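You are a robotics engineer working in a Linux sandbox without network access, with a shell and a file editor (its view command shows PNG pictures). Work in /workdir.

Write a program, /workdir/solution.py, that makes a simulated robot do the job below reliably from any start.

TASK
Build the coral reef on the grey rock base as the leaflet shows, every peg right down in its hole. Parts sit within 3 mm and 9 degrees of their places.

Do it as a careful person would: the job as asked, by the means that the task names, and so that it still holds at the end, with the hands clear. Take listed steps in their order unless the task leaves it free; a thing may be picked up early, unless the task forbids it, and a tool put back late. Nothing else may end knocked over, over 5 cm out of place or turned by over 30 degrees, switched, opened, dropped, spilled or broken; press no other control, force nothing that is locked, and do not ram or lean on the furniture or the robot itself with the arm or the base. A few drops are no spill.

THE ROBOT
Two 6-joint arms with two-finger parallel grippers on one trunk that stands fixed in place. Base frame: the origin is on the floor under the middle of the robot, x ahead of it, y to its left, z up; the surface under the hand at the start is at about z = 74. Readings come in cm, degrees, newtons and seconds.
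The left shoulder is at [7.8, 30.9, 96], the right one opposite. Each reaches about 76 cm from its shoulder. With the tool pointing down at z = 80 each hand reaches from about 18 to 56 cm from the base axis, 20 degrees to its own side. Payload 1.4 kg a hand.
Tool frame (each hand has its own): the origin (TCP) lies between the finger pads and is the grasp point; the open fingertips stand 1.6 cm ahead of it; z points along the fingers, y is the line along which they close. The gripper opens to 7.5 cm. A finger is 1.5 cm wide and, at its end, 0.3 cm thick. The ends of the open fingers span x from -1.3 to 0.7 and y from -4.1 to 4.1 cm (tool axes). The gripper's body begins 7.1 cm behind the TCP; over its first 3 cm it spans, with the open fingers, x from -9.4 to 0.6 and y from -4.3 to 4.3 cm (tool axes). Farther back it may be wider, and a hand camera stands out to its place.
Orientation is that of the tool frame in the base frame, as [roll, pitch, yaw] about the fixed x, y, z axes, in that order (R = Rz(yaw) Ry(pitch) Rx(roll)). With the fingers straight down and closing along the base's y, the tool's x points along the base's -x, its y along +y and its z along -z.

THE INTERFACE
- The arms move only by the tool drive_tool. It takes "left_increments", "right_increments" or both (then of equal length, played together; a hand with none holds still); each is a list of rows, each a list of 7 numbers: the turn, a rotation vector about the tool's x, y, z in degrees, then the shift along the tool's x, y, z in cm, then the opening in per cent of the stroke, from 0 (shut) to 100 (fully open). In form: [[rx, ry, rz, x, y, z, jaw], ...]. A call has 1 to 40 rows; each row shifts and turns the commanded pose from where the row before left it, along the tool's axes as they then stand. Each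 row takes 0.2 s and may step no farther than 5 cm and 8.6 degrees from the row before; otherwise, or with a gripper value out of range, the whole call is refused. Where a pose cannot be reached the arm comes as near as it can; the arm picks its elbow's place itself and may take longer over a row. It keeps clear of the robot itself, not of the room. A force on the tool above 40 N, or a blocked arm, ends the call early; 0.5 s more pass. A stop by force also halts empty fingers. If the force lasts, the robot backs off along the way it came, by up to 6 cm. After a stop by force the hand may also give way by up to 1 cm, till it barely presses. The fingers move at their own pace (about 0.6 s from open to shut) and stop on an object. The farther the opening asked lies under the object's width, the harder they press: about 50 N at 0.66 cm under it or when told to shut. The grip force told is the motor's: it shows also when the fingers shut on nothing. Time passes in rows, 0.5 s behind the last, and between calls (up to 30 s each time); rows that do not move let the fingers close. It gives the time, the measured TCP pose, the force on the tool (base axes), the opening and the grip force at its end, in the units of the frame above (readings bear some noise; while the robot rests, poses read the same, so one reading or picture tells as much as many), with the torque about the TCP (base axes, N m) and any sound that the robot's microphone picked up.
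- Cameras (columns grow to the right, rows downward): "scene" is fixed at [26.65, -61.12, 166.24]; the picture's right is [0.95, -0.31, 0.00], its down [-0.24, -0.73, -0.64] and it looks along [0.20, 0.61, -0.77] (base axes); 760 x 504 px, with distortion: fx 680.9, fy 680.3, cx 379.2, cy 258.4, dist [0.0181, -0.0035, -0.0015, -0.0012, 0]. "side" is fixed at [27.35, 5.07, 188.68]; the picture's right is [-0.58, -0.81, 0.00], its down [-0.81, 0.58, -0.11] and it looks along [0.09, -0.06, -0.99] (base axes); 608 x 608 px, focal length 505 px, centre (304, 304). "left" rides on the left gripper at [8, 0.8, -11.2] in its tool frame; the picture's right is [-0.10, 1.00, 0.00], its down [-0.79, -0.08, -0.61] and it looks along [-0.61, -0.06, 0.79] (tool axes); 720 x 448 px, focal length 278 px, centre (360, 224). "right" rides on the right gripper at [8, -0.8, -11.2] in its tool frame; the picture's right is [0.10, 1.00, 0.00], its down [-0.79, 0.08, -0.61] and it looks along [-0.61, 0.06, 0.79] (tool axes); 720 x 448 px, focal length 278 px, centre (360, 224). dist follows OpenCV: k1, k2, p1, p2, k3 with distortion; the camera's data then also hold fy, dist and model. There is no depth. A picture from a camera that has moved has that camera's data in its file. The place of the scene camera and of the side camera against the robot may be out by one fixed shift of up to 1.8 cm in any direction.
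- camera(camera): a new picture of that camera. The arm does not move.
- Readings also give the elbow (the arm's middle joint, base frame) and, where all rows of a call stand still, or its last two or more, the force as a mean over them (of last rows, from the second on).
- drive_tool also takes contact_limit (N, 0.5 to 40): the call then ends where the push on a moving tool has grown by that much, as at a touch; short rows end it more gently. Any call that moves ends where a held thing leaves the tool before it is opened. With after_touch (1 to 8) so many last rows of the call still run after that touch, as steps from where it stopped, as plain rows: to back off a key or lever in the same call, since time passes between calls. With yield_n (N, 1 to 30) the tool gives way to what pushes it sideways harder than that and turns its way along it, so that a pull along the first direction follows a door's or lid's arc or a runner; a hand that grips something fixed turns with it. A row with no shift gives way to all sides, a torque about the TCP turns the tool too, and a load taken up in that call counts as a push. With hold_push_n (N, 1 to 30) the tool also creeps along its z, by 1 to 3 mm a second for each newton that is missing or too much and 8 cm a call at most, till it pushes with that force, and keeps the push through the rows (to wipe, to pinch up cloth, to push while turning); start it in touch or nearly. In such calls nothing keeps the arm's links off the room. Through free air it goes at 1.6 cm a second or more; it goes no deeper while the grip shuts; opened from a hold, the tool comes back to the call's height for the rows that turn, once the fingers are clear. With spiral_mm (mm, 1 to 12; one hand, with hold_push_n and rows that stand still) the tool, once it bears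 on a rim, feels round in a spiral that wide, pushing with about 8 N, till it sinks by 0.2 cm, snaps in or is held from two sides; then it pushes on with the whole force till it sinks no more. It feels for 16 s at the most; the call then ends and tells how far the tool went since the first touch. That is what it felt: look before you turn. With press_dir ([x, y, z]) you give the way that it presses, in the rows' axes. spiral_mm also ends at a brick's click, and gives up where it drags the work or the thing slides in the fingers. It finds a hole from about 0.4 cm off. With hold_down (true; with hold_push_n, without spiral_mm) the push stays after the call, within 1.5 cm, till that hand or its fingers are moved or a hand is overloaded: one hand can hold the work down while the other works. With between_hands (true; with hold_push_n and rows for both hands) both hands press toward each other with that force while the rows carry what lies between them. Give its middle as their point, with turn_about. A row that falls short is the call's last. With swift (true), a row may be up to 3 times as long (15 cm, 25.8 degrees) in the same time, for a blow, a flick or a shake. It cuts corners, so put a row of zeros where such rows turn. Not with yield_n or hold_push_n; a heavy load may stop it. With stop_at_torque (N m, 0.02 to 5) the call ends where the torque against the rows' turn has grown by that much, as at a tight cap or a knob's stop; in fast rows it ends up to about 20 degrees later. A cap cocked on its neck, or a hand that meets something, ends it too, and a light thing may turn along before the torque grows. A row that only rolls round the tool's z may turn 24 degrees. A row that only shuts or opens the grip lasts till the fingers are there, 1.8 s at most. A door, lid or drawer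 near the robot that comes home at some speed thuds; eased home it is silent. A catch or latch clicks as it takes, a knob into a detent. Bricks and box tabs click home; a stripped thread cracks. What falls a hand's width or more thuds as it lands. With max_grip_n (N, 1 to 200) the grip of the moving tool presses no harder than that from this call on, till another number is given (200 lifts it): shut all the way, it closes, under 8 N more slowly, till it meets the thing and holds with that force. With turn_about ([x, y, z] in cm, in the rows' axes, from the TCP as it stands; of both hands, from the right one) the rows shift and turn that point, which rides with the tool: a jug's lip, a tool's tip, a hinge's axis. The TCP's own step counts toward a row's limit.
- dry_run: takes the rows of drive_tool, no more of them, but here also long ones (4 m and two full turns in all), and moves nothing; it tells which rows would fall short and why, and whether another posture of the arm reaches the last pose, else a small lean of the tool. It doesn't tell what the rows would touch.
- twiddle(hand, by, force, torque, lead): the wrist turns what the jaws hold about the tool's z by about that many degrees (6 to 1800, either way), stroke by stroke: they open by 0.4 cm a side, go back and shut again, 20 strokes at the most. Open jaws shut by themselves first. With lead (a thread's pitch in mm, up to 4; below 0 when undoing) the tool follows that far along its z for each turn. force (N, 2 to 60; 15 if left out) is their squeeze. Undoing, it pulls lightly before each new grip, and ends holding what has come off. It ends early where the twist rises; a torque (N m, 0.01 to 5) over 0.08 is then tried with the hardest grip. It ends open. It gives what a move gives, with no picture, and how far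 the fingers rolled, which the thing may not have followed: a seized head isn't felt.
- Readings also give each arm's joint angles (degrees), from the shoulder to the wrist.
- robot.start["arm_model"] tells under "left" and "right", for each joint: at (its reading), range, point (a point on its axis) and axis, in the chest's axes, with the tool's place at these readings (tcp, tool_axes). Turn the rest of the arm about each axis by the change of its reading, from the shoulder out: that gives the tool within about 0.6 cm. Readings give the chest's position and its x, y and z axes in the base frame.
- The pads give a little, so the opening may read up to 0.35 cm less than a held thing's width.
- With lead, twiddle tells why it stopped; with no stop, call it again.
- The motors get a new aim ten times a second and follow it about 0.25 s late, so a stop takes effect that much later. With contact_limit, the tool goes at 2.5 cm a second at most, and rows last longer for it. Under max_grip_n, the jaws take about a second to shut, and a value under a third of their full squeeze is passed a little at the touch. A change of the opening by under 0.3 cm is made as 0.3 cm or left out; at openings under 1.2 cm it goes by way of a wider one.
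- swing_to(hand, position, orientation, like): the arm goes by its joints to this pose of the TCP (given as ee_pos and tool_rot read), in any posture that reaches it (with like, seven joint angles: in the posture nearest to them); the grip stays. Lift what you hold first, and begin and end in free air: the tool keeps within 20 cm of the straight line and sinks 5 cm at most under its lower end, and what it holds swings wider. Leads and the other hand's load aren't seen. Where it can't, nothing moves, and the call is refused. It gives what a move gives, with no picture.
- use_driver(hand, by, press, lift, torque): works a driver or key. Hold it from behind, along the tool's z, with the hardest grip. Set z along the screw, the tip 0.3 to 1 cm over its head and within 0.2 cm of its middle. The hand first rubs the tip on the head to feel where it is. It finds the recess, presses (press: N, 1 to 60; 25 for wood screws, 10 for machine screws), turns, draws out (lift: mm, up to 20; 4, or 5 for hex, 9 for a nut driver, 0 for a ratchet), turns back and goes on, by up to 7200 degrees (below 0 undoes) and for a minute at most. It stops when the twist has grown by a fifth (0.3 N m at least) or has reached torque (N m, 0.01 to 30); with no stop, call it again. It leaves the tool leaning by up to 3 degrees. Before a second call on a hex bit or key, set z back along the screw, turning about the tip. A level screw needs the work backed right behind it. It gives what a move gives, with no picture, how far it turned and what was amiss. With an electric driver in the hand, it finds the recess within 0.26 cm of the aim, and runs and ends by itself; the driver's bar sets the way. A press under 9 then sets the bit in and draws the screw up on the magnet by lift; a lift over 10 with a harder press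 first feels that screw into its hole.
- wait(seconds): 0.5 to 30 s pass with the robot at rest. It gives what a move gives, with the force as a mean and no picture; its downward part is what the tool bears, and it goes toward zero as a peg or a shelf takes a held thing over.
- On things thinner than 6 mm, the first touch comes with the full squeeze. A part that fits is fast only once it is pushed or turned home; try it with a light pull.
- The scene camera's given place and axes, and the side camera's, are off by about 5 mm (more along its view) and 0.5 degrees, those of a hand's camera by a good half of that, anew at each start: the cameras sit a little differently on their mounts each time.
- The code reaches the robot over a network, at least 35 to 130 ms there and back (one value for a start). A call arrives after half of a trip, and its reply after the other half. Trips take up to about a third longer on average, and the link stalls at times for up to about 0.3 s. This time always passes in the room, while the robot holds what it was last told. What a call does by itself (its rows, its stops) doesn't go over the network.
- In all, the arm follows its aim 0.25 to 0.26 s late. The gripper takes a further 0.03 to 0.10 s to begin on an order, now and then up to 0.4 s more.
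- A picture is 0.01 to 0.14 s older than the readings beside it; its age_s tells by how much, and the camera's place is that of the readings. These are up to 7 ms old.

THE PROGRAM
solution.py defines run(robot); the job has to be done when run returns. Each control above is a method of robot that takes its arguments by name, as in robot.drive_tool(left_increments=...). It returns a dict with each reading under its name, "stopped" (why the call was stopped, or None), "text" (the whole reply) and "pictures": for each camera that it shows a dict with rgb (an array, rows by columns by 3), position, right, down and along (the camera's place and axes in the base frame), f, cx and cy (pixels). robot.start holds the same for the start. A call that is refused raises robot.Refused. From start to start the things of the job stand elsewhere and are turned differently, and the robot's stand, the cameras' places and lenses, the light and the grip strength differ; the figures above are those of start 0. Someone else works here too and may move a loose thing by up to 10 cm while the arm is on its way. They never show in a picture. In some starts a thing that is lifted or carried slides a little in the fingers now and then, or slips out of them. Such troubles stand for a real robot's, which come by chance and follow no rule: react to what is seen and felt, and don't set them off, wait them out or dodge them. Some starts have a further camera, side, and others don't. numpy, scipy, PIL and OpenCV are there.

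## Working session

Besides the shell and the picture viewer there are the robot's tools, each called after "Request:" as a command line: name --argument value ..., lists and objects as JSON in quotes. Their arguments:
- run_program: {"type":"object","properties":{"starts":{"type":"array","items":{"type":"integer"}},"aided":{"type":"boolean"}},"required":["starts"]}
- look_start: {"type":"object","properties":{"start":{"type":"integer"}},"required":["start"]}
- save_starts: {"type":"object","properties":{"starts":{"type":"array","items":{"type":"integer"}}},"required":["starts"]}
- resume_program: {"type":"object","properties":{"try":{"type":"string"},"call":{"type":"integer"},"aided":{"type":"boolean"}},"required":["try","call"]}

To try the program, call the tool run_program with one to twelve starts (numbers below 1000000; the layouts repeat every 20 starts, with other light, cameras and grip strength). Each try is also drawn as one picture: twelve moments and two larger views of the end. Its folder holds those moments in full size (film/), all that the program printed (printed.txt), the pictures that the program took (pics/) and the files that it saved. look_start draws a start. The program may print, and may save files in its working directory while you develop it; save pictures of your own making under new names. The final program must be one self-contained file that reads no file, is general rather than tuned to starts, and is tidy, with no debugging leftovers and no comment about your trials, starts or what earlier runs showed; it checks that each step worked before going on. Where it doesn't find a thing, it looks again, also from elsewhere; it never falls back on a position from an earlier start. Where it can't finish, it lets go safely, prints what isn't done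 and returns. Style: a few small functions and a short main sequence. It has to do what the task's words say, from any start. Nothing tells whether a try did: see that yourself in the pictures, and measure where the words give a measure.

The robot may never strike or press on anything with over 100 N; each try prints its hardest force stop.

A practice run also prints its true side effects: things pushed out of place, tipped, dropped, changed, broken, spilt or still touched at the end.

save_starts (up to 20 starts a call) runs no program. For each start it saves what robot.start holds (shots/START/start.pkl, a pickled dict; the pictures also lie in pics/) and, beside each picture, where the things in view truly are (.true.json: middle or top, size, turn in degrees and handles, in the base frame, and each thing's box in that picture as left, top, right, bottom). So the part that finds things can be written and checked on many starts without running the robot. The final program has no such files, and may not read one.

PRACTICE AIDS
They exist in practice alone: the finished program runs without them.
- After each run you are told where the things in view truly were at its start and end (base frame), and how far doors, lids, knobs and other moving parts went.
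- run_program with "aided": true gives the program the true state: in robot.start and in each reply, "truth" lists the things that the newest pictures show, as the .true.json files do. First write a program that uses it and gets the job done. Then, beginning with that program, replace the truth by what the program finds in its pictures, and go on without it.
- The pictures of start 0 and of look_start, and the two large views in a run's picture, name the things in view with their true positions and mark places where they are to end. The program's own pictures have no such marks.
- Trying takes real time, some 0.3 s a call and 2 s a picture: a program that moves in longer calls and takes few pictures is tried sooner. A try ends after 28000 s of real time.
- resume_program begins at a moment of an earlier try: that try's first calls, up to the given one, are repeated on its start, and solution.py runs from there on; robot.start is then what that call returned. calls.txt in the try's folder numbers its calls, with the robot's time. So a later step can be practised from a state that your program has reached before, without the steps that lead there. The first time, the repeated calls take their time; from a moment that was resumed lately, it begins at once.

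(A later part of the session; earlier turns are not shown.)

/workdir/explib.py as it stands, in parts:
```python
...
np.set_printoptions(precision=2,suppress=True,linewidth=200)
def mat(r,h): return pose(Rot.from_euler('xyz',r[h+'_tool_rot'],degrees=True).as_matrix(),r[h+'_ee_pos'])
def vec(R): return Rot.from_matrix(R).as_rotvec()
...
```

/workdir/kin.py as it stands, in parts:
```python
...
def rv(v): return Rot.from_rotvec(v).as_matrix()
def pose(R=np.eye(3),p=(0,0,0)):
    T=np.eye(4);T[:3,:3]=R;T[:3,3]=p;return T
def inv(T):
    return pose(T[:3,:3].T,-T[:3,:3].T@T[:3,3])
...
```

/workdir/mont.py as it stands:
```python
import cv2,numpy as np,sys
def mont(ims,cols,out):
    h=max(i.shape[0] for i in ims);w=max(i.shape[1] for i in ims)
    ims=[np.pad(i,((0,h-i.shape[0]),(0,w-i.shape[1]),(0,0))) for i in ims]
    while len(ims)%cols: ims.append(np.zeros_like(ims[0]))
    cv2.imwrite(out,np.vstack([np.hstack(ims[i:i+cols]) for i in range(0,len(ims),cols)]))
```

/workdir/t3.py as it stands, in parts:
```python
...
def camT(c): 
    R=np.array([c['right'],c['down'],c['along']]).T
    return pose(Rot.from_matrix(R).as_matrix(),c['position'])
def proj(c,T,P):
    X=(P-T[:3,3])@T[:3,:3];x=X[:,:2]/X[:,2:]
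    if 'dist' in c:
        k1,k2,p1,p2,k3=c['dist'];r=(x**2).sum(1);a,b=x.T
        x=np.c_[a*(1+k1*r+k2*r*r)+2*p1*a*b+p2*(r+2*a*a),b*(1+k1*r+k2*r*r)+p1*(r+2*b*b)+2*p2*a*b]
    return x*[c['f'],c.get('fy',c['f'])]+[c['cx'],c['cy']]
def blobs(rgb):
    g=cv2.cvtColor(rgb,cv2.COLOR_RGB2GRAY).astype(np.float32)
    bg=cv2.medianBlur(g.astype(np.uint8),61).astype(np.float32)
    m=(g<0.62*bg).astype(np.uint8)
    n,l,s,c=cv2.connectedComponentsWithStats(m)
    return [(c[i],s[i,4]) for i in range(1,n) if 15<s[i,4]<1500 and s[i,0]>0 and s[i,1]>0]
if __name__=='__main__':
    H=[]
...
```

View /workdir/v/a.png

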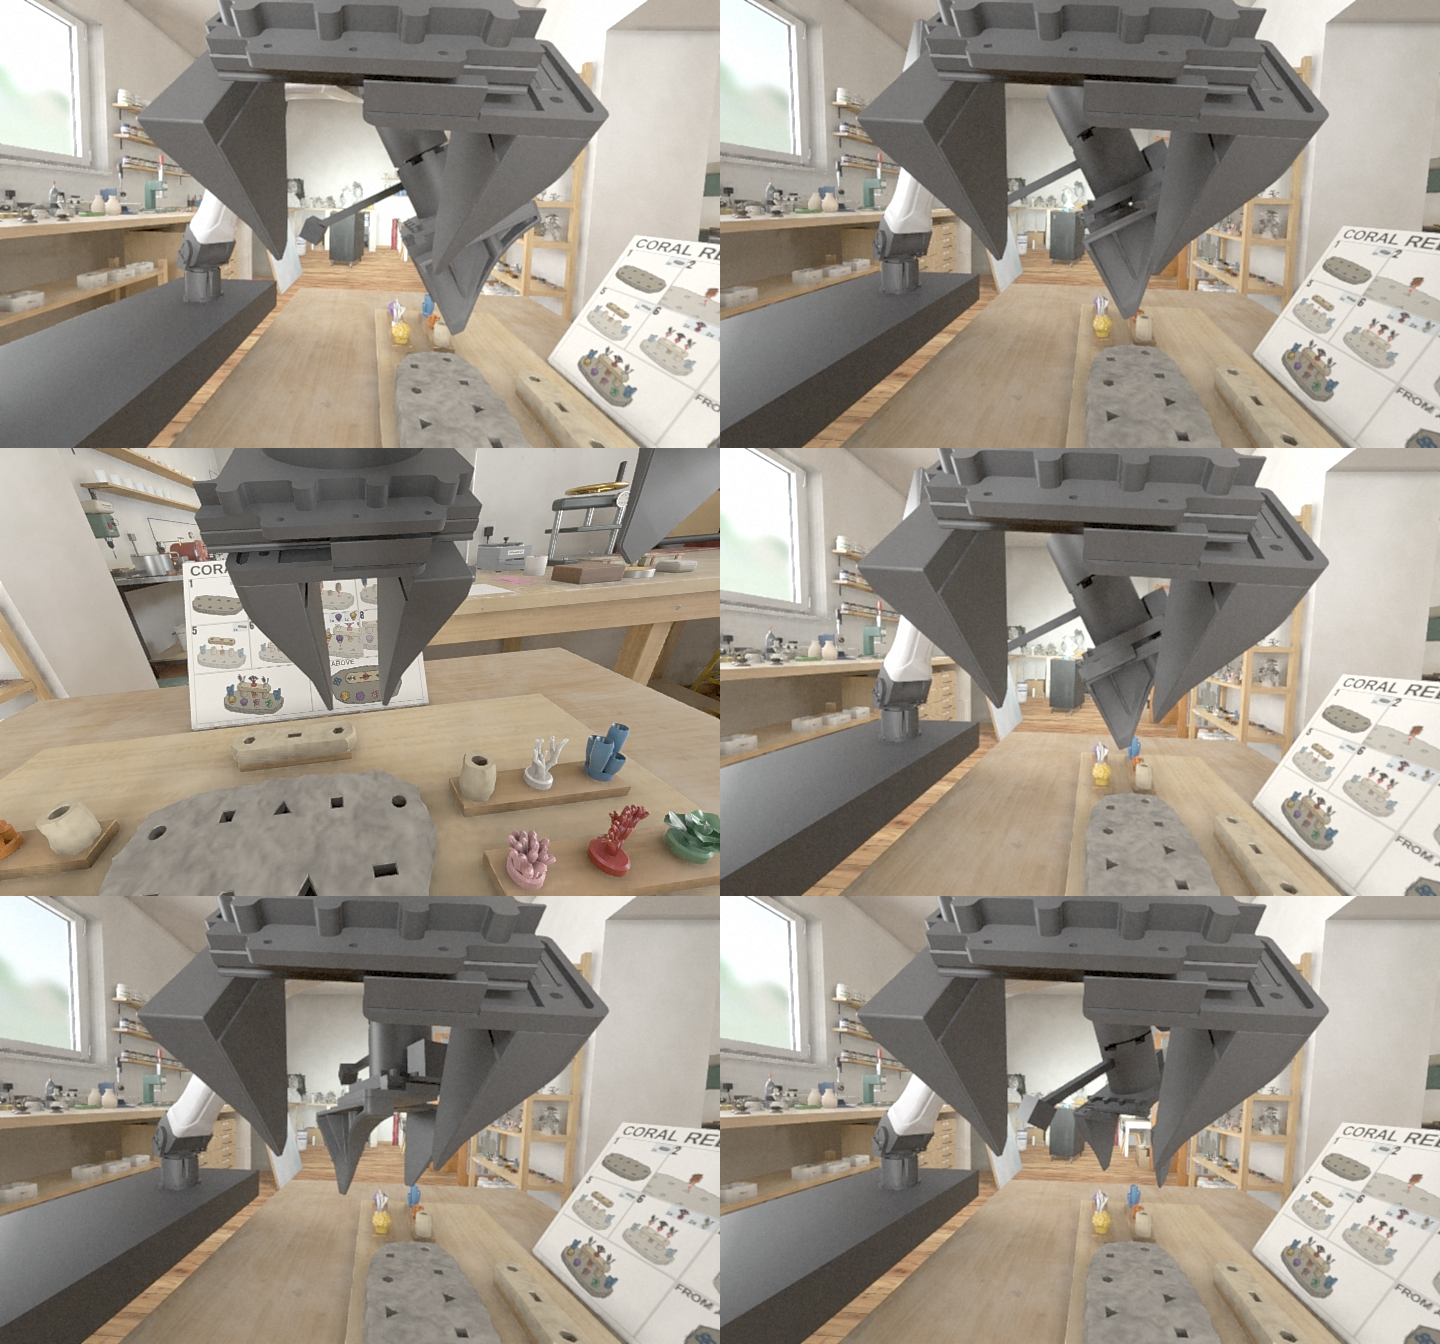

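```bash
cd /workdir
cat > geo.py <<'E'
import pickle,numpy as np,cv2,json,glob
from kin import *
from t3 import camT,proj,blobs
from scipy.optimize import least_squares
from scipy import ndimage
np.set_printoptions(precision=3,suppress=True,linewidth=200)
def mat(r,h): return pose(Rot.from_euler('xyz',r[h+'_tool_rot'],degrees=True).as_matrix(),r[h+'_ee_pos'])
def vec(R): return Rot.from_matrix(R).as_rotvec()
def outline(shape,a,b=None):
    "points and outward normals"
    if shape=='round':
        t=np.linspace(0,2*np.pi,20,endpoint=False);n=np.c_[np.cos(t),np.sin(t)];return a*n,n
    if shape=='slot': N=np.array([[1,0],[0,1],[-1,0],[0,-1.]]);d=[a,b,a,b];half=[b,a,b,a]
    else:
        k,ph={'square':(4,0),'tri':(3,np.pi),'hex':(6,0)}[shape]
        t=ph+np.arange(k)*2*np.pi/k;N=np.c_[np.cos(t),np.sin(t)];d=[a]*k;half=[a*np.tan(np.pi/k)]*k
    m=5 if len(N)<6 else 3
    s=np.linspace(-.65,.65,m)
    return np.vstack([n*di+np.outer(s*h,[-n[1],n[0]]) for n,di,h in zip(N,d,half)]),np.repeat(N,m,0)
def hole_edges(c,shape,size,cam,ch):
    p,n=outline(shape,*size)
    P=np.c_[p+c[:2],np.full(len(p),c[2]-ch)];N=np.c_[n,np.zeros(len(p))]
    hidden=((cam-P)*(np.array([0,0,1.])-N)).sum(1)<0
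    P[hidden]+=ch*(N[hidden]+[0,0,1])
    return P,np.cross([0,0,1.],N),N
def search(img,u,nrm,reach,sign=None):
    s=np.arange(-reach-1.5,reach+1.51,.5)
    tan=np.c_[-nrm[:,1],nrm[:,0]]
    prof=0
    for k in(-1,0,1):
        X=(u[:,None]+nrm[:,None]*s[None,:,None]+k*tan[:,None]).astype(np.float32)
        prof=prof+cv2.remap(img,X[...,0],X[...,1],cv2.INTER_LINEAR)/3
    g=prof[:,2:]-prof[:,:-2];s=s[1:-1]
    g=g if sign else (np.linalg.norm(g,axis=2) if g.ndim==3 else abs(g))
    w=g*np.exp(-.5*(s/(reach+.5))**2)
    i=w[:,1:-1].argmax(1)+1;r=np.arange(len(u))
    a,b,c=g[r,i-1],g[r,i],g[r,i+1]
    ok=(b>=a)&(b>=c)
    return s[i]+.5*np.clip(.5*(a-c)/np.minimum(a-2*b+c,-1e-9),-1,1),b*ok
E
cat > ba1.py <<'E'
from geo import *
L=pickle.load(open('runs/004_start13/log.pkl','rb'))
names='fx1 fy1 fx2 fy2 sx sy px py round sq tri hex sa sb ch lr lh la lb pr'.split()
x0=np.array([-3.55,9.3,-4.25,3.1,2.6,11.8,3.45,5.5,.65,.58,.46,.62,.45,.78,.08,.65,.62,.45,.78,.65])
def holes(x):
    p=dict(zip(names,x));H=[]
    A=lambda X,Y,Z,s,*z:H.append((np.array([50.8+X,13+Y,Z]),s,z))
    A(p['fx1'],p['fy1'],78,'square',p['sq']);A(p['fx2'],p['fy2'],78,'hex',p['hex']);A(p['fx2'],-p['fy2'],78,'tri',p['tri']);A(p['fx1'],-p['fy1'],78,'slot',p['sa'],p['sb'])
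    for s in(1,-1):
        A(p['sx'],s*p['sy'],78,'round',p['round']);A(p['px'],s*p['py'],78,'square',p['sq']);A(14.2,s*p['py'],78.8,'hex',p['lh']);A(3.7,s*20.5,80.8,'round',p['pr'])
    A(p['px'],0,78,'tri',p['tri']);A(14.2,0,78.8,'slot',p['la'],p['lb'])
    return H,p['ch']
def model(x,cam):
    H,ch=holes(x);E=[hole_edges(c,s,z,cam,ch) for c,s,z in H]
    return [np.vstack(e) for e in zip(*E)]
def PJ(c,T,P): return proj(c,T,P)-PC
PC=0.5
def match(c,T,x,reach):
    P,t,N=model(x,T[:3,3]);u=PJ(c,T,P);d=PJ(c,T,P+.01*t)-u;n=np.c_[d[:,1],-d[:,0]];n/=np.linalg.norm(n,axis=1)[:,None]
    n*=np.sign(((PJ(c,T,P+.01*N)-u)*n).sum(1))[:,None]
    ok=(u[:,0]>4)&(u[:,0]<715)&(u[:,1]>4)&(u[:,1]<443)&((P-T[:3,3])@T[:3,2]>2)
    off,g=search(c['g'],u,n,reach,1)
    ok&=g>8
    return ok,(u+n*off[:,None])[ok],n[ok]
step=lambda T,d:pose(rv(d[:3])@T[:3,:3],T[:3,3]+d[3:])
if __name__=='__main__':
  V=[];last={'left':np.r_[np.radians([.3,3.4,-.7]),.5,.3,.4],'right':np.r_[np.radians([-1.2,3.5,-1]),1.4,.3,-.8]}
  for l in L:
    c=l['pic'];c['g']=cv2.cvtColor(c['rgb'],cv2.COLOR_RGB2GRAY).astype(np.float32);T0=step(camT(c),last[l['hand']]);T=T0
    C=np.array([h[0] for h in holes(x0)[0]]);B=np.array([p for p,a in blobs(c['rgb'])]);u=PJ(c,T,C)
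    best=None
    for j in range(len(C)):
        for b in B:
            if np.linalg.norm(b-u[j])<30:
                D=np.linalg.norm((u+b-u[j])[:,None]-B,axis=2);sc=np.exp(-(D.min(1)/10)**2).sum()
                if best is None or sc>best[0]:best=(sc,D)
    if best is None or best[0]<3: continue
    D=best[1]
    for th in (14,7,4):
        ok=D.min(1)<th;m=B[D.argmin(1)]
        s=least_squares(lambda d:np.r_[(PJ(c,step(T0,d),C[ok])-m[ok]).ravel(),d[:3]*30,d[3:]*1],np.zeros(6));T=step(T0,s.x)
        D=np.linalg.norm(PJ(c,T,C)[:,None]-B,axis=2)
    if ok.sum()>=5: V.append([l,T])
  print(len(V));x=x0.copy()
  for it,reach in enumerate((4,3,2,2,2,2,2)):
    A=np.zeros((len(x),len(x)));b=np.zeros(len(x));R=[];keep=[]
    for v in V:
        l,T=v;c=l['pic'];ok,m,n=match(c,T,x,reach)
        f=lambda d,xx:((PJ(c,step(T,d),model(xx,T[:3,3])[0][ok])-m)*n).sum(1)
        r=f(np.zeros(6),x);w=1/np.sqrt(1+(r/(.3*reach))**2)
        Jp=np.array([(f(e*1e-4,x)-r)/1e-4 for e in np.eye(6)]).T*w[:,None];Jx=np.array([(f(np.zeros(6),x+e*1e-5)-r)/1e-5 for e in np.eye(len(x))]).T*w[:,None];r=r*w
        Jx[abs(Jx)>500]=0
        Hi=np.linalg.inv(Jp.T@Jp+1e-3*np.eye(6));K=Jx.T@Jp@Hi;wt=.1 if l['tag']=='step' else 1
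        A+=wt*(Jx.T@Jx-K@Jp.T@Jx);b+=wt*(Jx.T@r-K@Jp.T@r);keep.append((Hi,Jp,Jx,r));R.append(r)
    dx=-np.linalg.solve(A+np.eye(len(x)),b);x+=dx
    for v,(Hi,Jp,Jx,r) in zip(V,keep): v[1]=step(v[1],-Hi@Jp.T@(r+Jx@dx))
    print(np.sqrt(np.mean(np.concatenate(R)**2)))
  print(dict(zip(names,x.round(3).tolist())))
  for l,T in V:
    Tc=camT(l['pic']);Tt=mat(l['r'],l['hand']);Tt2=T@inv(Tc)@Tt
    print(l['tag'],l['hand'],l['cmd'][:3,3],'rot',np.degrees(vec(T[:3,:3]@Tc[:3,:3].T)).round(2),'tcp',(Tt2[:3,3]-Tt[:3,3]).round(2),'true-cmd',(Tt2[:3,3]-l['cmd'][:3,3]).round(2))
  pickle.dump((x,[(L.index(l) if 0 else [i for i,k in enumerate(L) if k is l][0],T) for l,T in V]),open('ba1.pkl','wb'))
E
python3 ba1.py
```

```text
71
0.7904982597825677
0.4406806207795095
0.27403092374689436
0.24676749309438598
0.2350726258184051
0.23197131060911969
0.22906952500742192
{'fx1': -3.788, 'fy1': 9.299, 'fx2': -4.488, 'fy2': 3.099, 'sx': 2.406, 'sy': 11.803, 'px': 3.204, 'py': 5.507, 'round': 0.734, 'sq': 0.631, 'tri': 0.523, 'hex': 0.704, 'sa': 0.431, 'sb': 0.921, 'ch': 0.108, 'lr': 0.65, 'lh': 0.695, 'la': 0.415, 'lb': 0.981, 'pr': 0.727}
 left [55. 13. 87.] rot [ 0.95  2.95 -0.44] tcp [-0.28  0.45 -0.33] true-cmd [-0.46  0.42 -0.23]
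step left [55.2 13.  87. ] rot [ 0.99  2.97 -0.44] tcp [-0.3   0.41 -0.35] true-cmd [-0.4   0.32 -0.2 ]
step left [55.4 13.  87. ] rot [ 0.99  2.96 -0.5 ] tcp [-0.29  0.36 -0.38] true-cmd [-0.38  0.25 -0.18]
step left [55.6 13.  87. ] rot [ 0.99  2.95 -0.53] tcp [-0.32  0.3  -0.36] true-cmd [-0.39  0.19 -0.17]
step left [55.8 13.  87. ] rot [ 1.03  2.99 -0.55] tcp [-0.37  0.28 -0.34] true-cmd [-0.41  0.12 -0.11]
step left [56. 13. 87.] rot [ 1.02  3.   -0.57] tcp [-0.33  0.27 -0.36] true-cmd [-0.4   0.11 -0.17]
step left [55.8 13.  87. ] rot [ 0.99  2.99 -0.56] tcp [-0.34  0.3  -0.35] true-cmd [-0.3   0.15 -0.34]
step left [55.6 13.  87. ] rot [ 1.01  3.06 -0.47] tcp [-0.31  0.4  -0.42] true-cmd [-0.3   0.24 -0.61]
step left [55.4 13.  87. ] rot [ 0.98  3.01 -0.54] tcp [-0.34  0.34 -0.4 ] true-cmd [-0.4   0.28 -0.69]
step left [55.2 13.  87. ] rot [ 0.98  3.01 -0.48] tcp [-0.29  0.42 -0.42] true-cmd [-0.32  0.32 -0.68]
step left [55. 13. 87.] rot [ 1.01  3.05 -0.42] tcp [-0.28  0.48 -0.44] true-cmd [-0.27  0.48 -0.72]
step left [54.8 13.  87. ] rot [ 1.01  3.   -0.41] tcp [-0.29  0.46 -0.39] true-cmd [-0.33  0.46 -0.67]
step left [54.6 13.  87. ] rot [ 1.01  3.02 -0.41] tcp [-0.28  0.48 -0.42] true-cmd [-0.34  0.55 -0.66]
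step left [54.8 13.  87. ] rot [ 1.01  2.97 -0.43] tcp [-0.28  0.44 -0.38] true-cmd [-0.49  0.54 -0.61]
step left [55. 13. 87.] rot [ 0.99  2.98 -0.47] tcp [-0.31  0.38 -0.37] true-cmd [-0.44  0.44 -0.33]
step left [55.  13.2 87. ] rot [ 1.    3.   -0.54] tcp [-0.32  0.3  -0.37] true-cmd [-0.39  0.23 -0.28]
step left [55.  13.4 87. ] rot [ 1.01  2.94 -0.56] tcp [-0.34  0.23 -0.36] true-cmd [-0.35  0.11 -0.23]
step left [55.  13.6 87. ] rot [ 0.99  2.98 -0.55] tcp [-0.34  0.27 -0.37] true-cmd [-0.31  0.12 -0.25]
step left [55.  13.8 87. ] rot [ 1.    2.98 -0.59] tcp [-0.36  0.21 -0.37] true-cmd [-0.36  0.12 -0.46]
step left [55. 14. 87.] rot [ 1.01  2.99 -0.52] tcp [-0.36  0.27 -0.38] true-cmd [-0.37  0.22 -0.62]
step left [55.  13.8 87. ] rot [ 0.99  2.97 -0.43] tcp [-0.31  0.37 -0.38] true-cmd [-0.39  0.41 -0.67]
step left [55.  13.6 87. ] rot [ 0.98  2.95 -0.38] tcp [-0.28  0.45 -0.35] true-cmd [-0.28  0.59 -0.44]
step left [55.  13.4 87. ] rot [ 1.    2.94 -0.32] tcp [-0.27  0.48 -0.34] true-cmd [-0.13  0.61 -0.23]
step left [55.  13.2 87. ] rot [ 1.    2.97 -0.35] tcp [-0.26  0.47 -0.36] true-cmd [-0.16  0.52 -0.27]
step left [55. 13. 87.] rot [ 0.99  2.94 -0.35] tcp [-0.26  0.47 -0.34] true-cmd [-0.16  0.53 -0.15]
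step left [55.  12.8 87. ] rot [ 1.    2.96 -0.35] tcp [-0.28  0.5  -0.37] true-cmd [-0.25  0.58 -0.18]
step left [55.  12.6 87. ] rot [ 0.98  2.9  -0.37] tcp [-0.28  0.47 -0.36] true-cmd [-0.28  0.56 -0.21]
step left [55.  12.8 87. ] rot [ 1.07  2.98 -0.47] tcp [-0.31  0.39 -0.4 ] true-cmd [-0.22  0.44 -0.18]
step left [55. 13. 87.] rot [ 1.02  2.98 -0.52] tcp [-0.32  0.36 -0.37] true-cmd [-0.26  0.24 -0.18]
step left [55.  13.  87.2] rot [ 1.01  3.   -0.56] tcp [-0.32  0.3  -0.4 ] true-cmd [-0.25  0.23 -0.4 ]
step left [55.  13.  87.4] rot [ 1.    3.04 -0.54] tcp [-0.33  0.33 -0.41] true-cmd [-0.37  0.27 -0.61]
step left [55.  13.  87.6] rot [ 0.98  2.97 -0.56] tcp [-0.32  0.31 -0.38] true-cmd [-0.37  0.27 -0.63]
step left [55.  13.  87.8] rot [ 1.01  2.92 -0.55] tcp [-0.34  0.3  -0.41] true-cmd [-0.33  0.23 -0.63]
step left [55. 13. 88.] rot [ 1.    2.96 -0.56] tcp [-0.31  0.29 -0.36] true-cmd [-0.37  0.27 -0.73]
step left [55.  13.  87.8] rot [ 1.    2.97 -0.53] tcp [-0.31  0.32 -0.37] true-cmd [-0.37  0.26 -0.53]
step left [55.  13.  87.6] rot [ 1.    3.01 -0.55] tcp [-0.32  0.3  -0.39] true-cmd [-0.3   0.25 -0.41]
step left [55.  13.  87.4] rot [ 1.    2.95 -0.54] tcp [-0.33  0.3  -0.37] true-cmd [-0.36  0.27 -0.4 ]
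step left [55.  13.  87.2] rot [ 1.    2.98 -0.53] tcp [-0.33  0.34 -0.37] true-cmd [-0.34  0.24 -0.32]
step left [55. 13. 87.] rot [ 0.98  3.01 -0.55] tcp [-0.31  0.33 -0.38] true-cmd [-0.39  0.28 -0.36]
step left [55.  13.  86.8] rot [ 0.99  2.97 -0.49] tcp [-0.31  0.36 -0.33] true-cmd [-0.34  0.26 -0.12]
step left [55.  13.  86.6] rot [ 1.    2.99 -0.52] tcp [-0.34  0.34 -0.36] true-cmd [-0.39  0.27 -0.2 ]
step left [55.  13.  86.8] rot [ 1.01  2.99 -0.54] tcp [-0.34  0.33 -0.4 ] true-cmd [-0.4   0.25 -0.4 ]
step left [55. 13. 87.] rot [ 1.02  2.96 -0.51] tcp [-0.31  0.32 -0.41] true-cmd [-0.35  0.29 -0.52]
view left [50. 13. 86.] rot [ 1.06  2.85 -0.14] tcp [-0.18  0.56 -0.01] true-cmd [-0.17  0.62  0.04]
view left [56. 13. 85.] rot [ 1.16  3.12 -0.41] tcp [-0.36  0.51 -0.68] true-cmd [-0.52  0.28 -0.98]
view left [52. 16. 86.] rot [ 0.85  3.15 -0.54] tcp [-0.24  0.2  -0.3 ] true-cmd [-0.02  0.13 -0.12]
view left [54.  8. 86.] rot [ 1.19  2.67 -0.63] tcp [-0.18  0.7  -0.37] true-cmd [-0.06  0.9  -0.22]
view left [48. 20. 84.] rot [ 0.51  2.95 -0.59] tcp [-0.28  0.06 -0.08] true-cmd [-0.14 -0.14 -0.34]
view left [48.  9. 84.] rot [ 1.17  2.84 -0.51] tcp [-0.18  0.46 -0.1 ] true-cmd [-0.05  0.62 -0.04]
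view left [54. 24. 88.] rot [ 0.23  2.93 -0.53] tcp [-0.36  0.01 -0.12] true-cmd [-0.25 -0.   -0.63]
view left [54. 34. 87.] rot [-0.34  2.97 -0.28] tcp [-0.31 -0.16 -0.06] true-cmd [-0.36 -0.17  0.12]
view left [55. 41. 87.] rot [-0.73  2.86 -0.36] tcp [-0.29 -0.45 -0.14] true-cmd [-0.31 -0.53 -0.05]
view left [55. 40. 87.] rot [-0.59  2.82 -0.36] tcp [-0.31 -0.41 -0.25] true-cmd [-0.23 -0.43 -0.18]
view left [47. 34. 87.] rot [-0.53  3.04 -0.33] tcp [-0.33 -0.16 -0.2 ] true-cmd [-0.4   0.01 -0.53]
view left [47. 41. 87.] rot [-0.77  2.79 -0.33] tcp [-0.32 -0.47 -0.12] true-cmd [-0.31 -0.52 -0.11]
view left [47. 47. 87.] rot [-1.12  2.57 -0.22] tcp [-0.28 -0.61 -0.09] true-cmd [-0.27 -0.63 -0.08]
view left [47. 39. 87.] rot [-0.66  2.45 -0.29] tcp [-0.32 -0.35 -0.2 ] true-cmd [-0.33 -0.3  -0.13]
view right [ 47. -21.  87.] rot [-0.83  2.96 -1.15] tcp [ 0.61 -0.26 -0.17] true-cmd [ 0.81 -0.15  0.25]
view right [ 47. -14.  87.] rot [-0.84  2.37 -1.03] tcp [ 0.82 -0.14 -0.57] true-cmd [ 0.82 -0.18 -0.34]
view right [47. -7. 87.] rot [-1.27  2.16 -1.06] tcp [ 0.89 -0.28 -0.6 ] true-cmd [ 0.73 -0.35 -0.38]
view right [ 47. -14.  87.] rot [-1.51  1.3  -1.63] tcp [ 0.69 -0.07 -0.62] true-cmd [ 0.78  0.15 -0.74]
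view right [ 55. -21.  87.] rot [-0.54  2.97 -1.14] tcp [ 0.65  0.1  -0.43] true-cmd [ 0.63  0.25 -0.44]
view right [ 55. -14.  87.] rot [-0.71  2.65 -1.05] tcp [ 0.75  0.01 -0.61] true-cmd [ 0.71 -0.01 -0.53]
view right [55. -7. 87.] rot [-1.11  2.45 -1.06] tcp [ 0.81 -0.19 -0.6 ] true-cmd [ 0.82 -0.33 -0.47]
view right [ 55. -13.  87.] rot [-1.16  2.57 -1.16] tcp [ 0.44  0.5  -0.59] true-cmd [ 0.45  0.45 -0.54]
view right [53.  3. 87.] rot [-1.66  2.35 -1.02] tcp [ 0.74 -0.12 -0.7 ] true-cmd [ 0.77 -0.12 -0.36]
view right [54.  8. 85.] rot [-1.72  2.25 -1.15] tcp [ 0.96 -0.29 -0.7 ] true-cmd [ 1.13 -0.13 -0.08]
view right [54. 13. 87.] rot [-1.83  2.18 -1.04] tcp [ 0.93 -0.2  -0.75] true-cmd [ 1.09 -0.33 -0.48]
view right [53.  7. 85.] rot [-2.36  2.44 -2.11] tcp [ 0.91 -0.56 -0.48] true-cmd [ 1.04 -0.48 -0.89]
view right [48. 10. 85.] rot [-2.34  1.88 -1.21] tcp [ 0.59  0.05 -0.82] true-cmd [ 0.6   0.09 -0.61]
view right [47.  4. 84.] rot [-1.97  2.11 -0.96] tcp [ 0.81 -0.19 -0.71] true-cmd [ 0.75 -0.11 -1.  ]
```

```bash
cd /workdir
cat > t5.py <<'E'
from ba1 import *
from mont import mont
L=pickle.load(open('runs/004_start13/log.pkl','rb'));x,V=pickle.load(open('ba1.pkl','rb'))
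V=[(i,T) for i,T in V if L[i]['tag']=='view']
def ortho(c,T,z,x0,x1,y0,y1,k=40):
    X,Y=np.meshgrid(np.arange(x1*k,x0*k,-1)/k,np.arange(y1*k,y0*k,-1)/k,indexing='ij')
    u=PJ(c,T,np.c_[X.ravel()+50.8,Y.ravel()+13,np.full(X.size,z)]).astype(np.float32).reshape(*X.shape,2)
    im=cv2.remap(c['rgb'],u[...,0],u[...,1],cv2.INTER_CUBIC)[...,::-1].copy()
    for a in range(x0,x1):
        for b in range(y0,y1):
            cv2.circle(im,((y1-b)*k,(x1-a)*k),3 if a%5==0 and b%5==0 else 1,(255,255,0),-1)
    return im
o=[]
for i,T in V:
    if tuple(L[i]['cmd'][:3,3].round()) in[(54,34,87),(47,41,87)]: o.append(ortho(L[i]['pic'],T,76.6,-8,8,16,38,32))
    if tuple(L[i]['cmd'][:3,3].round()) in[(47,-7,87),(55,-14,87)]: o.append(ortho(L[i]['pic'],T,76.6,-8,8,-38,-16,32))
mont(o,2,'v/a.png')
E
python3 t5.py
```

```text
(no output)
```

View /workdir/v/a.png

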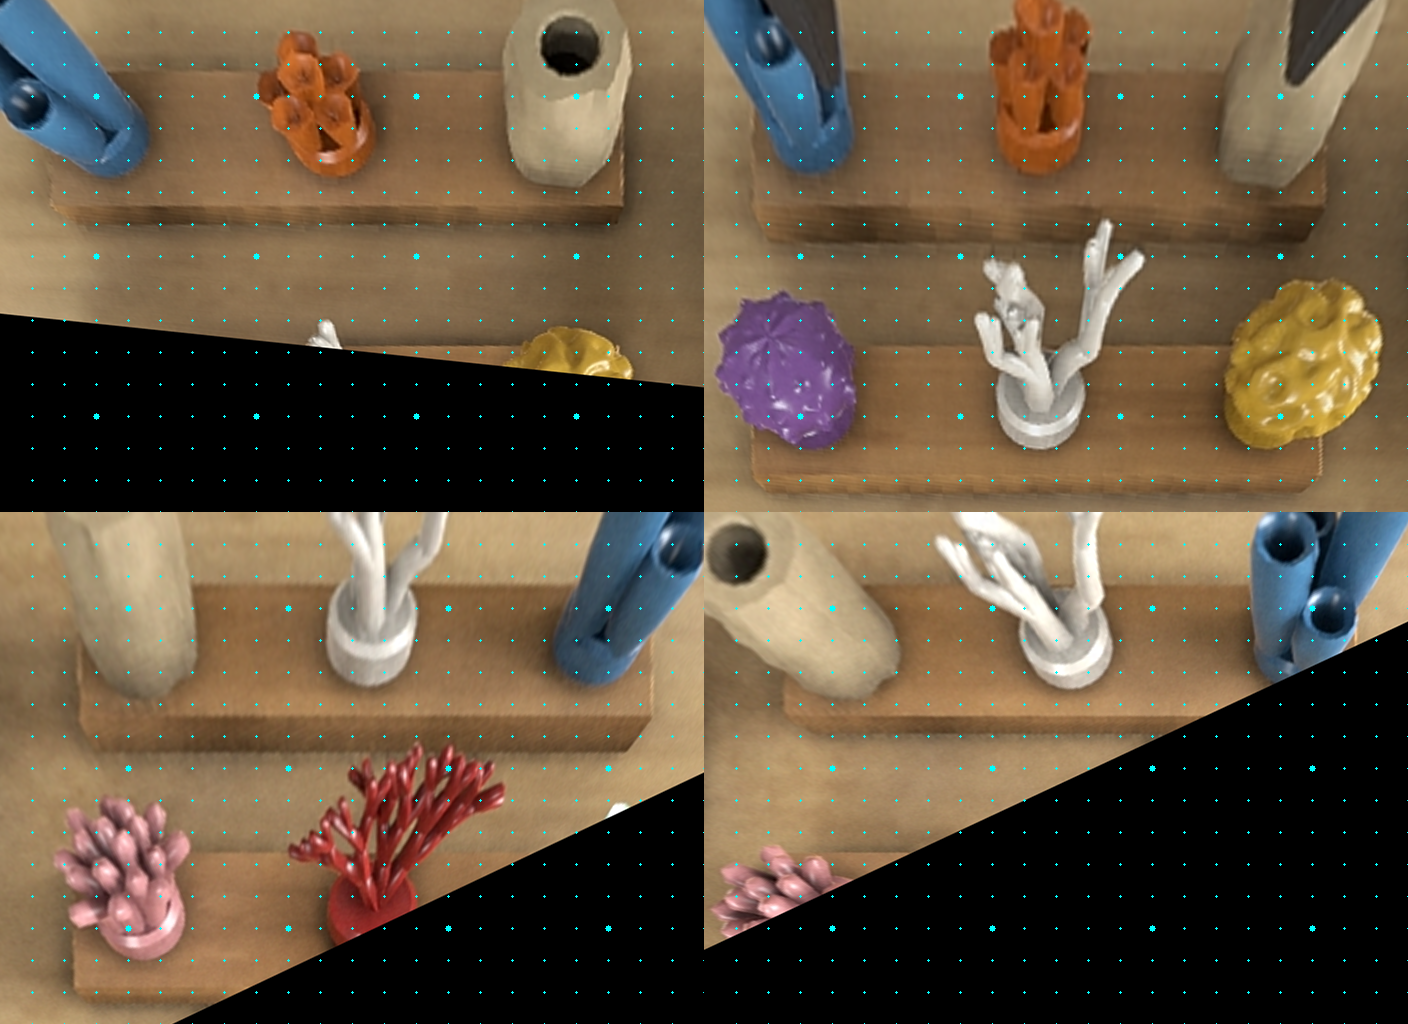

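```bash
cd /workdir; cat > t6.py <<'E'
from geo import *
from mont import mont
o=[]
for s in (0,5,13):
  st=pickle.load(open(f'shots/{s}/start.pkl','rb'))
  for h in('left','right'):
    im=st['pictures'][h]['rgb'][165:290,230:490,::-1]
    o.append((255*(cv2.resize(im,None,fx=3,fy=3,interpolation=cv2.INTER_CUBIC)/255.)**.6).astype(np.uint8))
mont(o,2,'v/a.png')
M={}
for h in('left','right'):
    A=[]
    for s in range(20):
        st=pickle.load(open(f'shots/{s}/start.pkl','rb'));m=inv(mat(st,h))@camT(st['pictures'][h]);A.append(np.r_[m[:3,3],np.degrees(vec(m[:3,:3]))])
    print(h,np.median(A,0),np.std(A,0))
L=pickle.load(open('runs/004_start13/log.pkl','rb'))
for h in('left','right'):
    A=[]
    for l in L:
        if l['hand']==h: m=inv(mat(l['r'],h))@camT(l['pic']);A.append(np.r_[m[:3,3],np.degrees(vec(m[:3,:3]))])
    print(h,np.median(A,0),np.std(A,0))
E
python3 t6.py
```

```text
left [  8.003   0.785 -11.158 -28.425 -31.397  91.761] [0.023 0.022 0.018 0.069 0.085 0.057]
right [  8.015  -0.774 -11.131 -30.561 -27.725  81.084] [0.047 0.039 0.011 0.078 0.069 0.066]
left [  8.      0.759 -11.163 -28.482 -31.381  91.726] [0.019 0.022 0.019 0.049 0.046 0.04 ]
right [  7.973  -0.769 -11.095 -30.591 -27.733  81.051] [0.023 0.024 0.016 0.031 0.055 0.014]
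```

View /workdir/v/a.png

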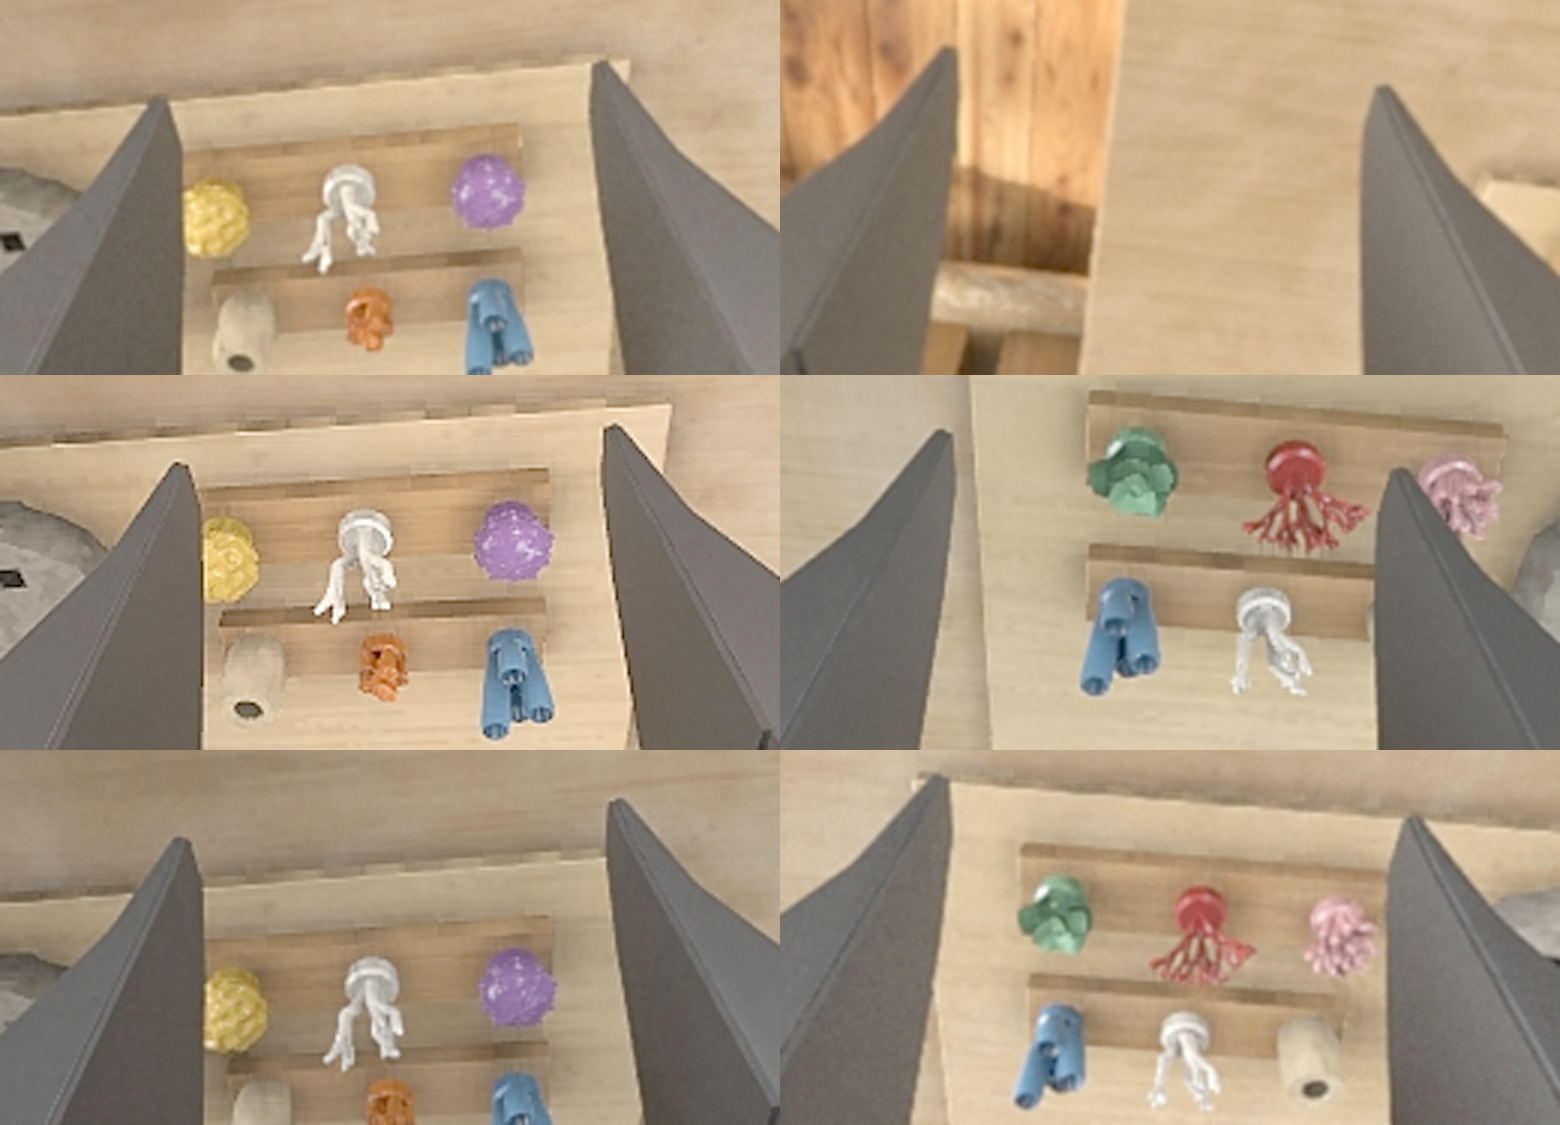

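```bash
cd /workdir; cat > fing.py <<'E'
from geo import *
from mont import mont
MN={'left':pose(rv(np.radians([-28.43,-31.39,91.75])),[8.0,.78,-11.15]),'right':pose(rv(np.radians([-30.57,-27.73,81.07])),[8.0,-.77,-11.13])}
PJ=lambda c,T,P:proj(c,T,P)-.5
# outer far, outer knee, outer tip, inner tip, inner knee, inner far
V0=np.array([[.6,5.2,-4.5],[.6,4.35,-1.2],[.45,4.05,1.6],[.45,3.75,1.6],[-.6,3.6,1.2],[-3.6,3.6,-3.6]])
NS=[8,8,1,4,10]
def edges(V):
    P=[];t=[]
    for a,b,n in zip(V[:-1],V[1:],NS):
        s=(np.arange(n)+1)/(n+1);P.append(a+np.outer(s,b-a));t.append(np.tile((b-a)/np.linalg.norm(b-a),(n,1)))
    P=np.vstack(P);t=np.vstack(t)
    return np.vstack([P,P*[1,-1,1]]),np.vstack([t,-t*[1,-1,1]])
def match(c,T,V,reach):
    P,t=edges(V);u=PJ(c,T,P);d=PJ(c,T,P+.01*t)-u;n=np.c_[-d[:,1],d[:,0]];n/=np.linalg.norm(n,axis=1)[:,None]
    off,g=search(c['g'],u,n,reach,1);ok=g>8
    return ok,(u+n*off[:,None])[ok],n[ok]
def step(M,d): return pose(rv(d[:3])@M[:3,:3],M[:3,3]+d[3:])
W=np.r_[[1/np.radians(.3)]*3,[1/.2]*3]*.3
D=[]
for s in range(20):
    st=pickle.load(open(f'shots/{s}/start.pkl','rb'))
    for h in MN:
        c=st['pictures'][h];c['g']=c['rgb'][...,0].astype(np.float32);D.append([c,MN[h],np.zeros(6)])
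V=V0.copy()
for reach in (16,12,8,6,4,3,3,2,2,2,2):
    A=np.eye(18)*1.;b=(V-V0).ravel()*1.;keep=[];R=[]
    for c,M,d in D:
        ok,m,n=match(c,step(M,d),V,reach)
        f=lambda d,V:((PJ(c,step(M,d),edges(V)[0][ok])-m)*n).sum(1)
        r=f(d,V);w=1/np.sqrt(1+(r/(.3*reach))**2)
        Jp=np.array([(f(d+e*1e-4,V)-r)/1e-4 for e in np.eye(6)]).T*w[:,None];Jx=np.array([(f(d,V+e.reshape(6,3)*1e-4)-r)/1e-4 for e in np.eye(18)]).T*w[:,None]
        r=np.r_[r*w,W*d];Jp=np.vstack([Jp,np.diag(W)]);Jx=np.vstack([Jx,np.zeros((6,18))])
        Hi=np.linalg.inv(Jp.T@Jp);K=Jx.T@Jp@Hi;A+=Jx.T@Jx-K@Jp.T@Jx;b+=Jx.T@r-K@Jp.T@r;keep.append((Hi,Jp,Jx,r));R.append(r[:-6])
    dx=-np.linalg.solve(A,b)*(reach<10);V+=dx.reshape(6,3)
    for v,(Hi,Jp,Jx,r) in zip(D,keep): v[2]=v[2]-Hi@Jp.T@(r+Jx@dx)
    print(reach,np.sqrt(np.mean(np.concatenate(R)**2)),len(np.concatenate(R))/40)
print(V);d=np.array([v[2] for v in D]);d[:,:3]=np.degrees(d[:,:3]);print(d.mean(0),d.std(0),abs(d).max(0));print(d[26:28])
o=[]
for c,M,d in D[24:28]:
    im=cv2.resize(c['rgb'][165:290,230:490,::-1],None,fx=3,fy=3,interpolation=cv2.INTER_CUBIC)
    for p in PJ(c,step(M,d),edges(V)[0]): cv2.circle(im,tuple(((p+.5-[230,165])*3).astype(int).tolist()),2,(0,255,0),-1)
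    o.append(im)
mont(o,2,'v/a.png')
E
python3 fing.py
```

```text
16 2.959048520283542 59.85
12 1.1576391691657584 60.525
8 0.8669855816945601 60.275
6 0.6378457892781424 59.45
4 0.2890991034990286 59.575
3 0.24454448763779404 58.9
3 0.2282685947785274 59.225
2 0.1850783688056067 57.175
2 0.2013586500395564 57.35
2 0.18497529958882886 58.3
2 0.1851361109038049 58.15
[[ 0.872  5.49  -4.379]
 [ 0.829  4.343 -1.535]
 [ 0.818  3.805  1.451]
 [ 0.94   3.648  1.248]
 [-0.508  3.602  0.947]
 [-4.074  3.787 -3.176]]
[-0.008 -0.004 -0.025 -0.011 -0.006  0.006] [0.274 0.21  0.257 0.211 0.17  0.289] [1.502 0.764 1.477 0.483 0.443 0.68 ]
[[-0.082  0.039  0.103  0.068 -0.163 -0.237]
 [ 1.502 -0.764 -1.477 -0.417  0.133  0.544]]
```

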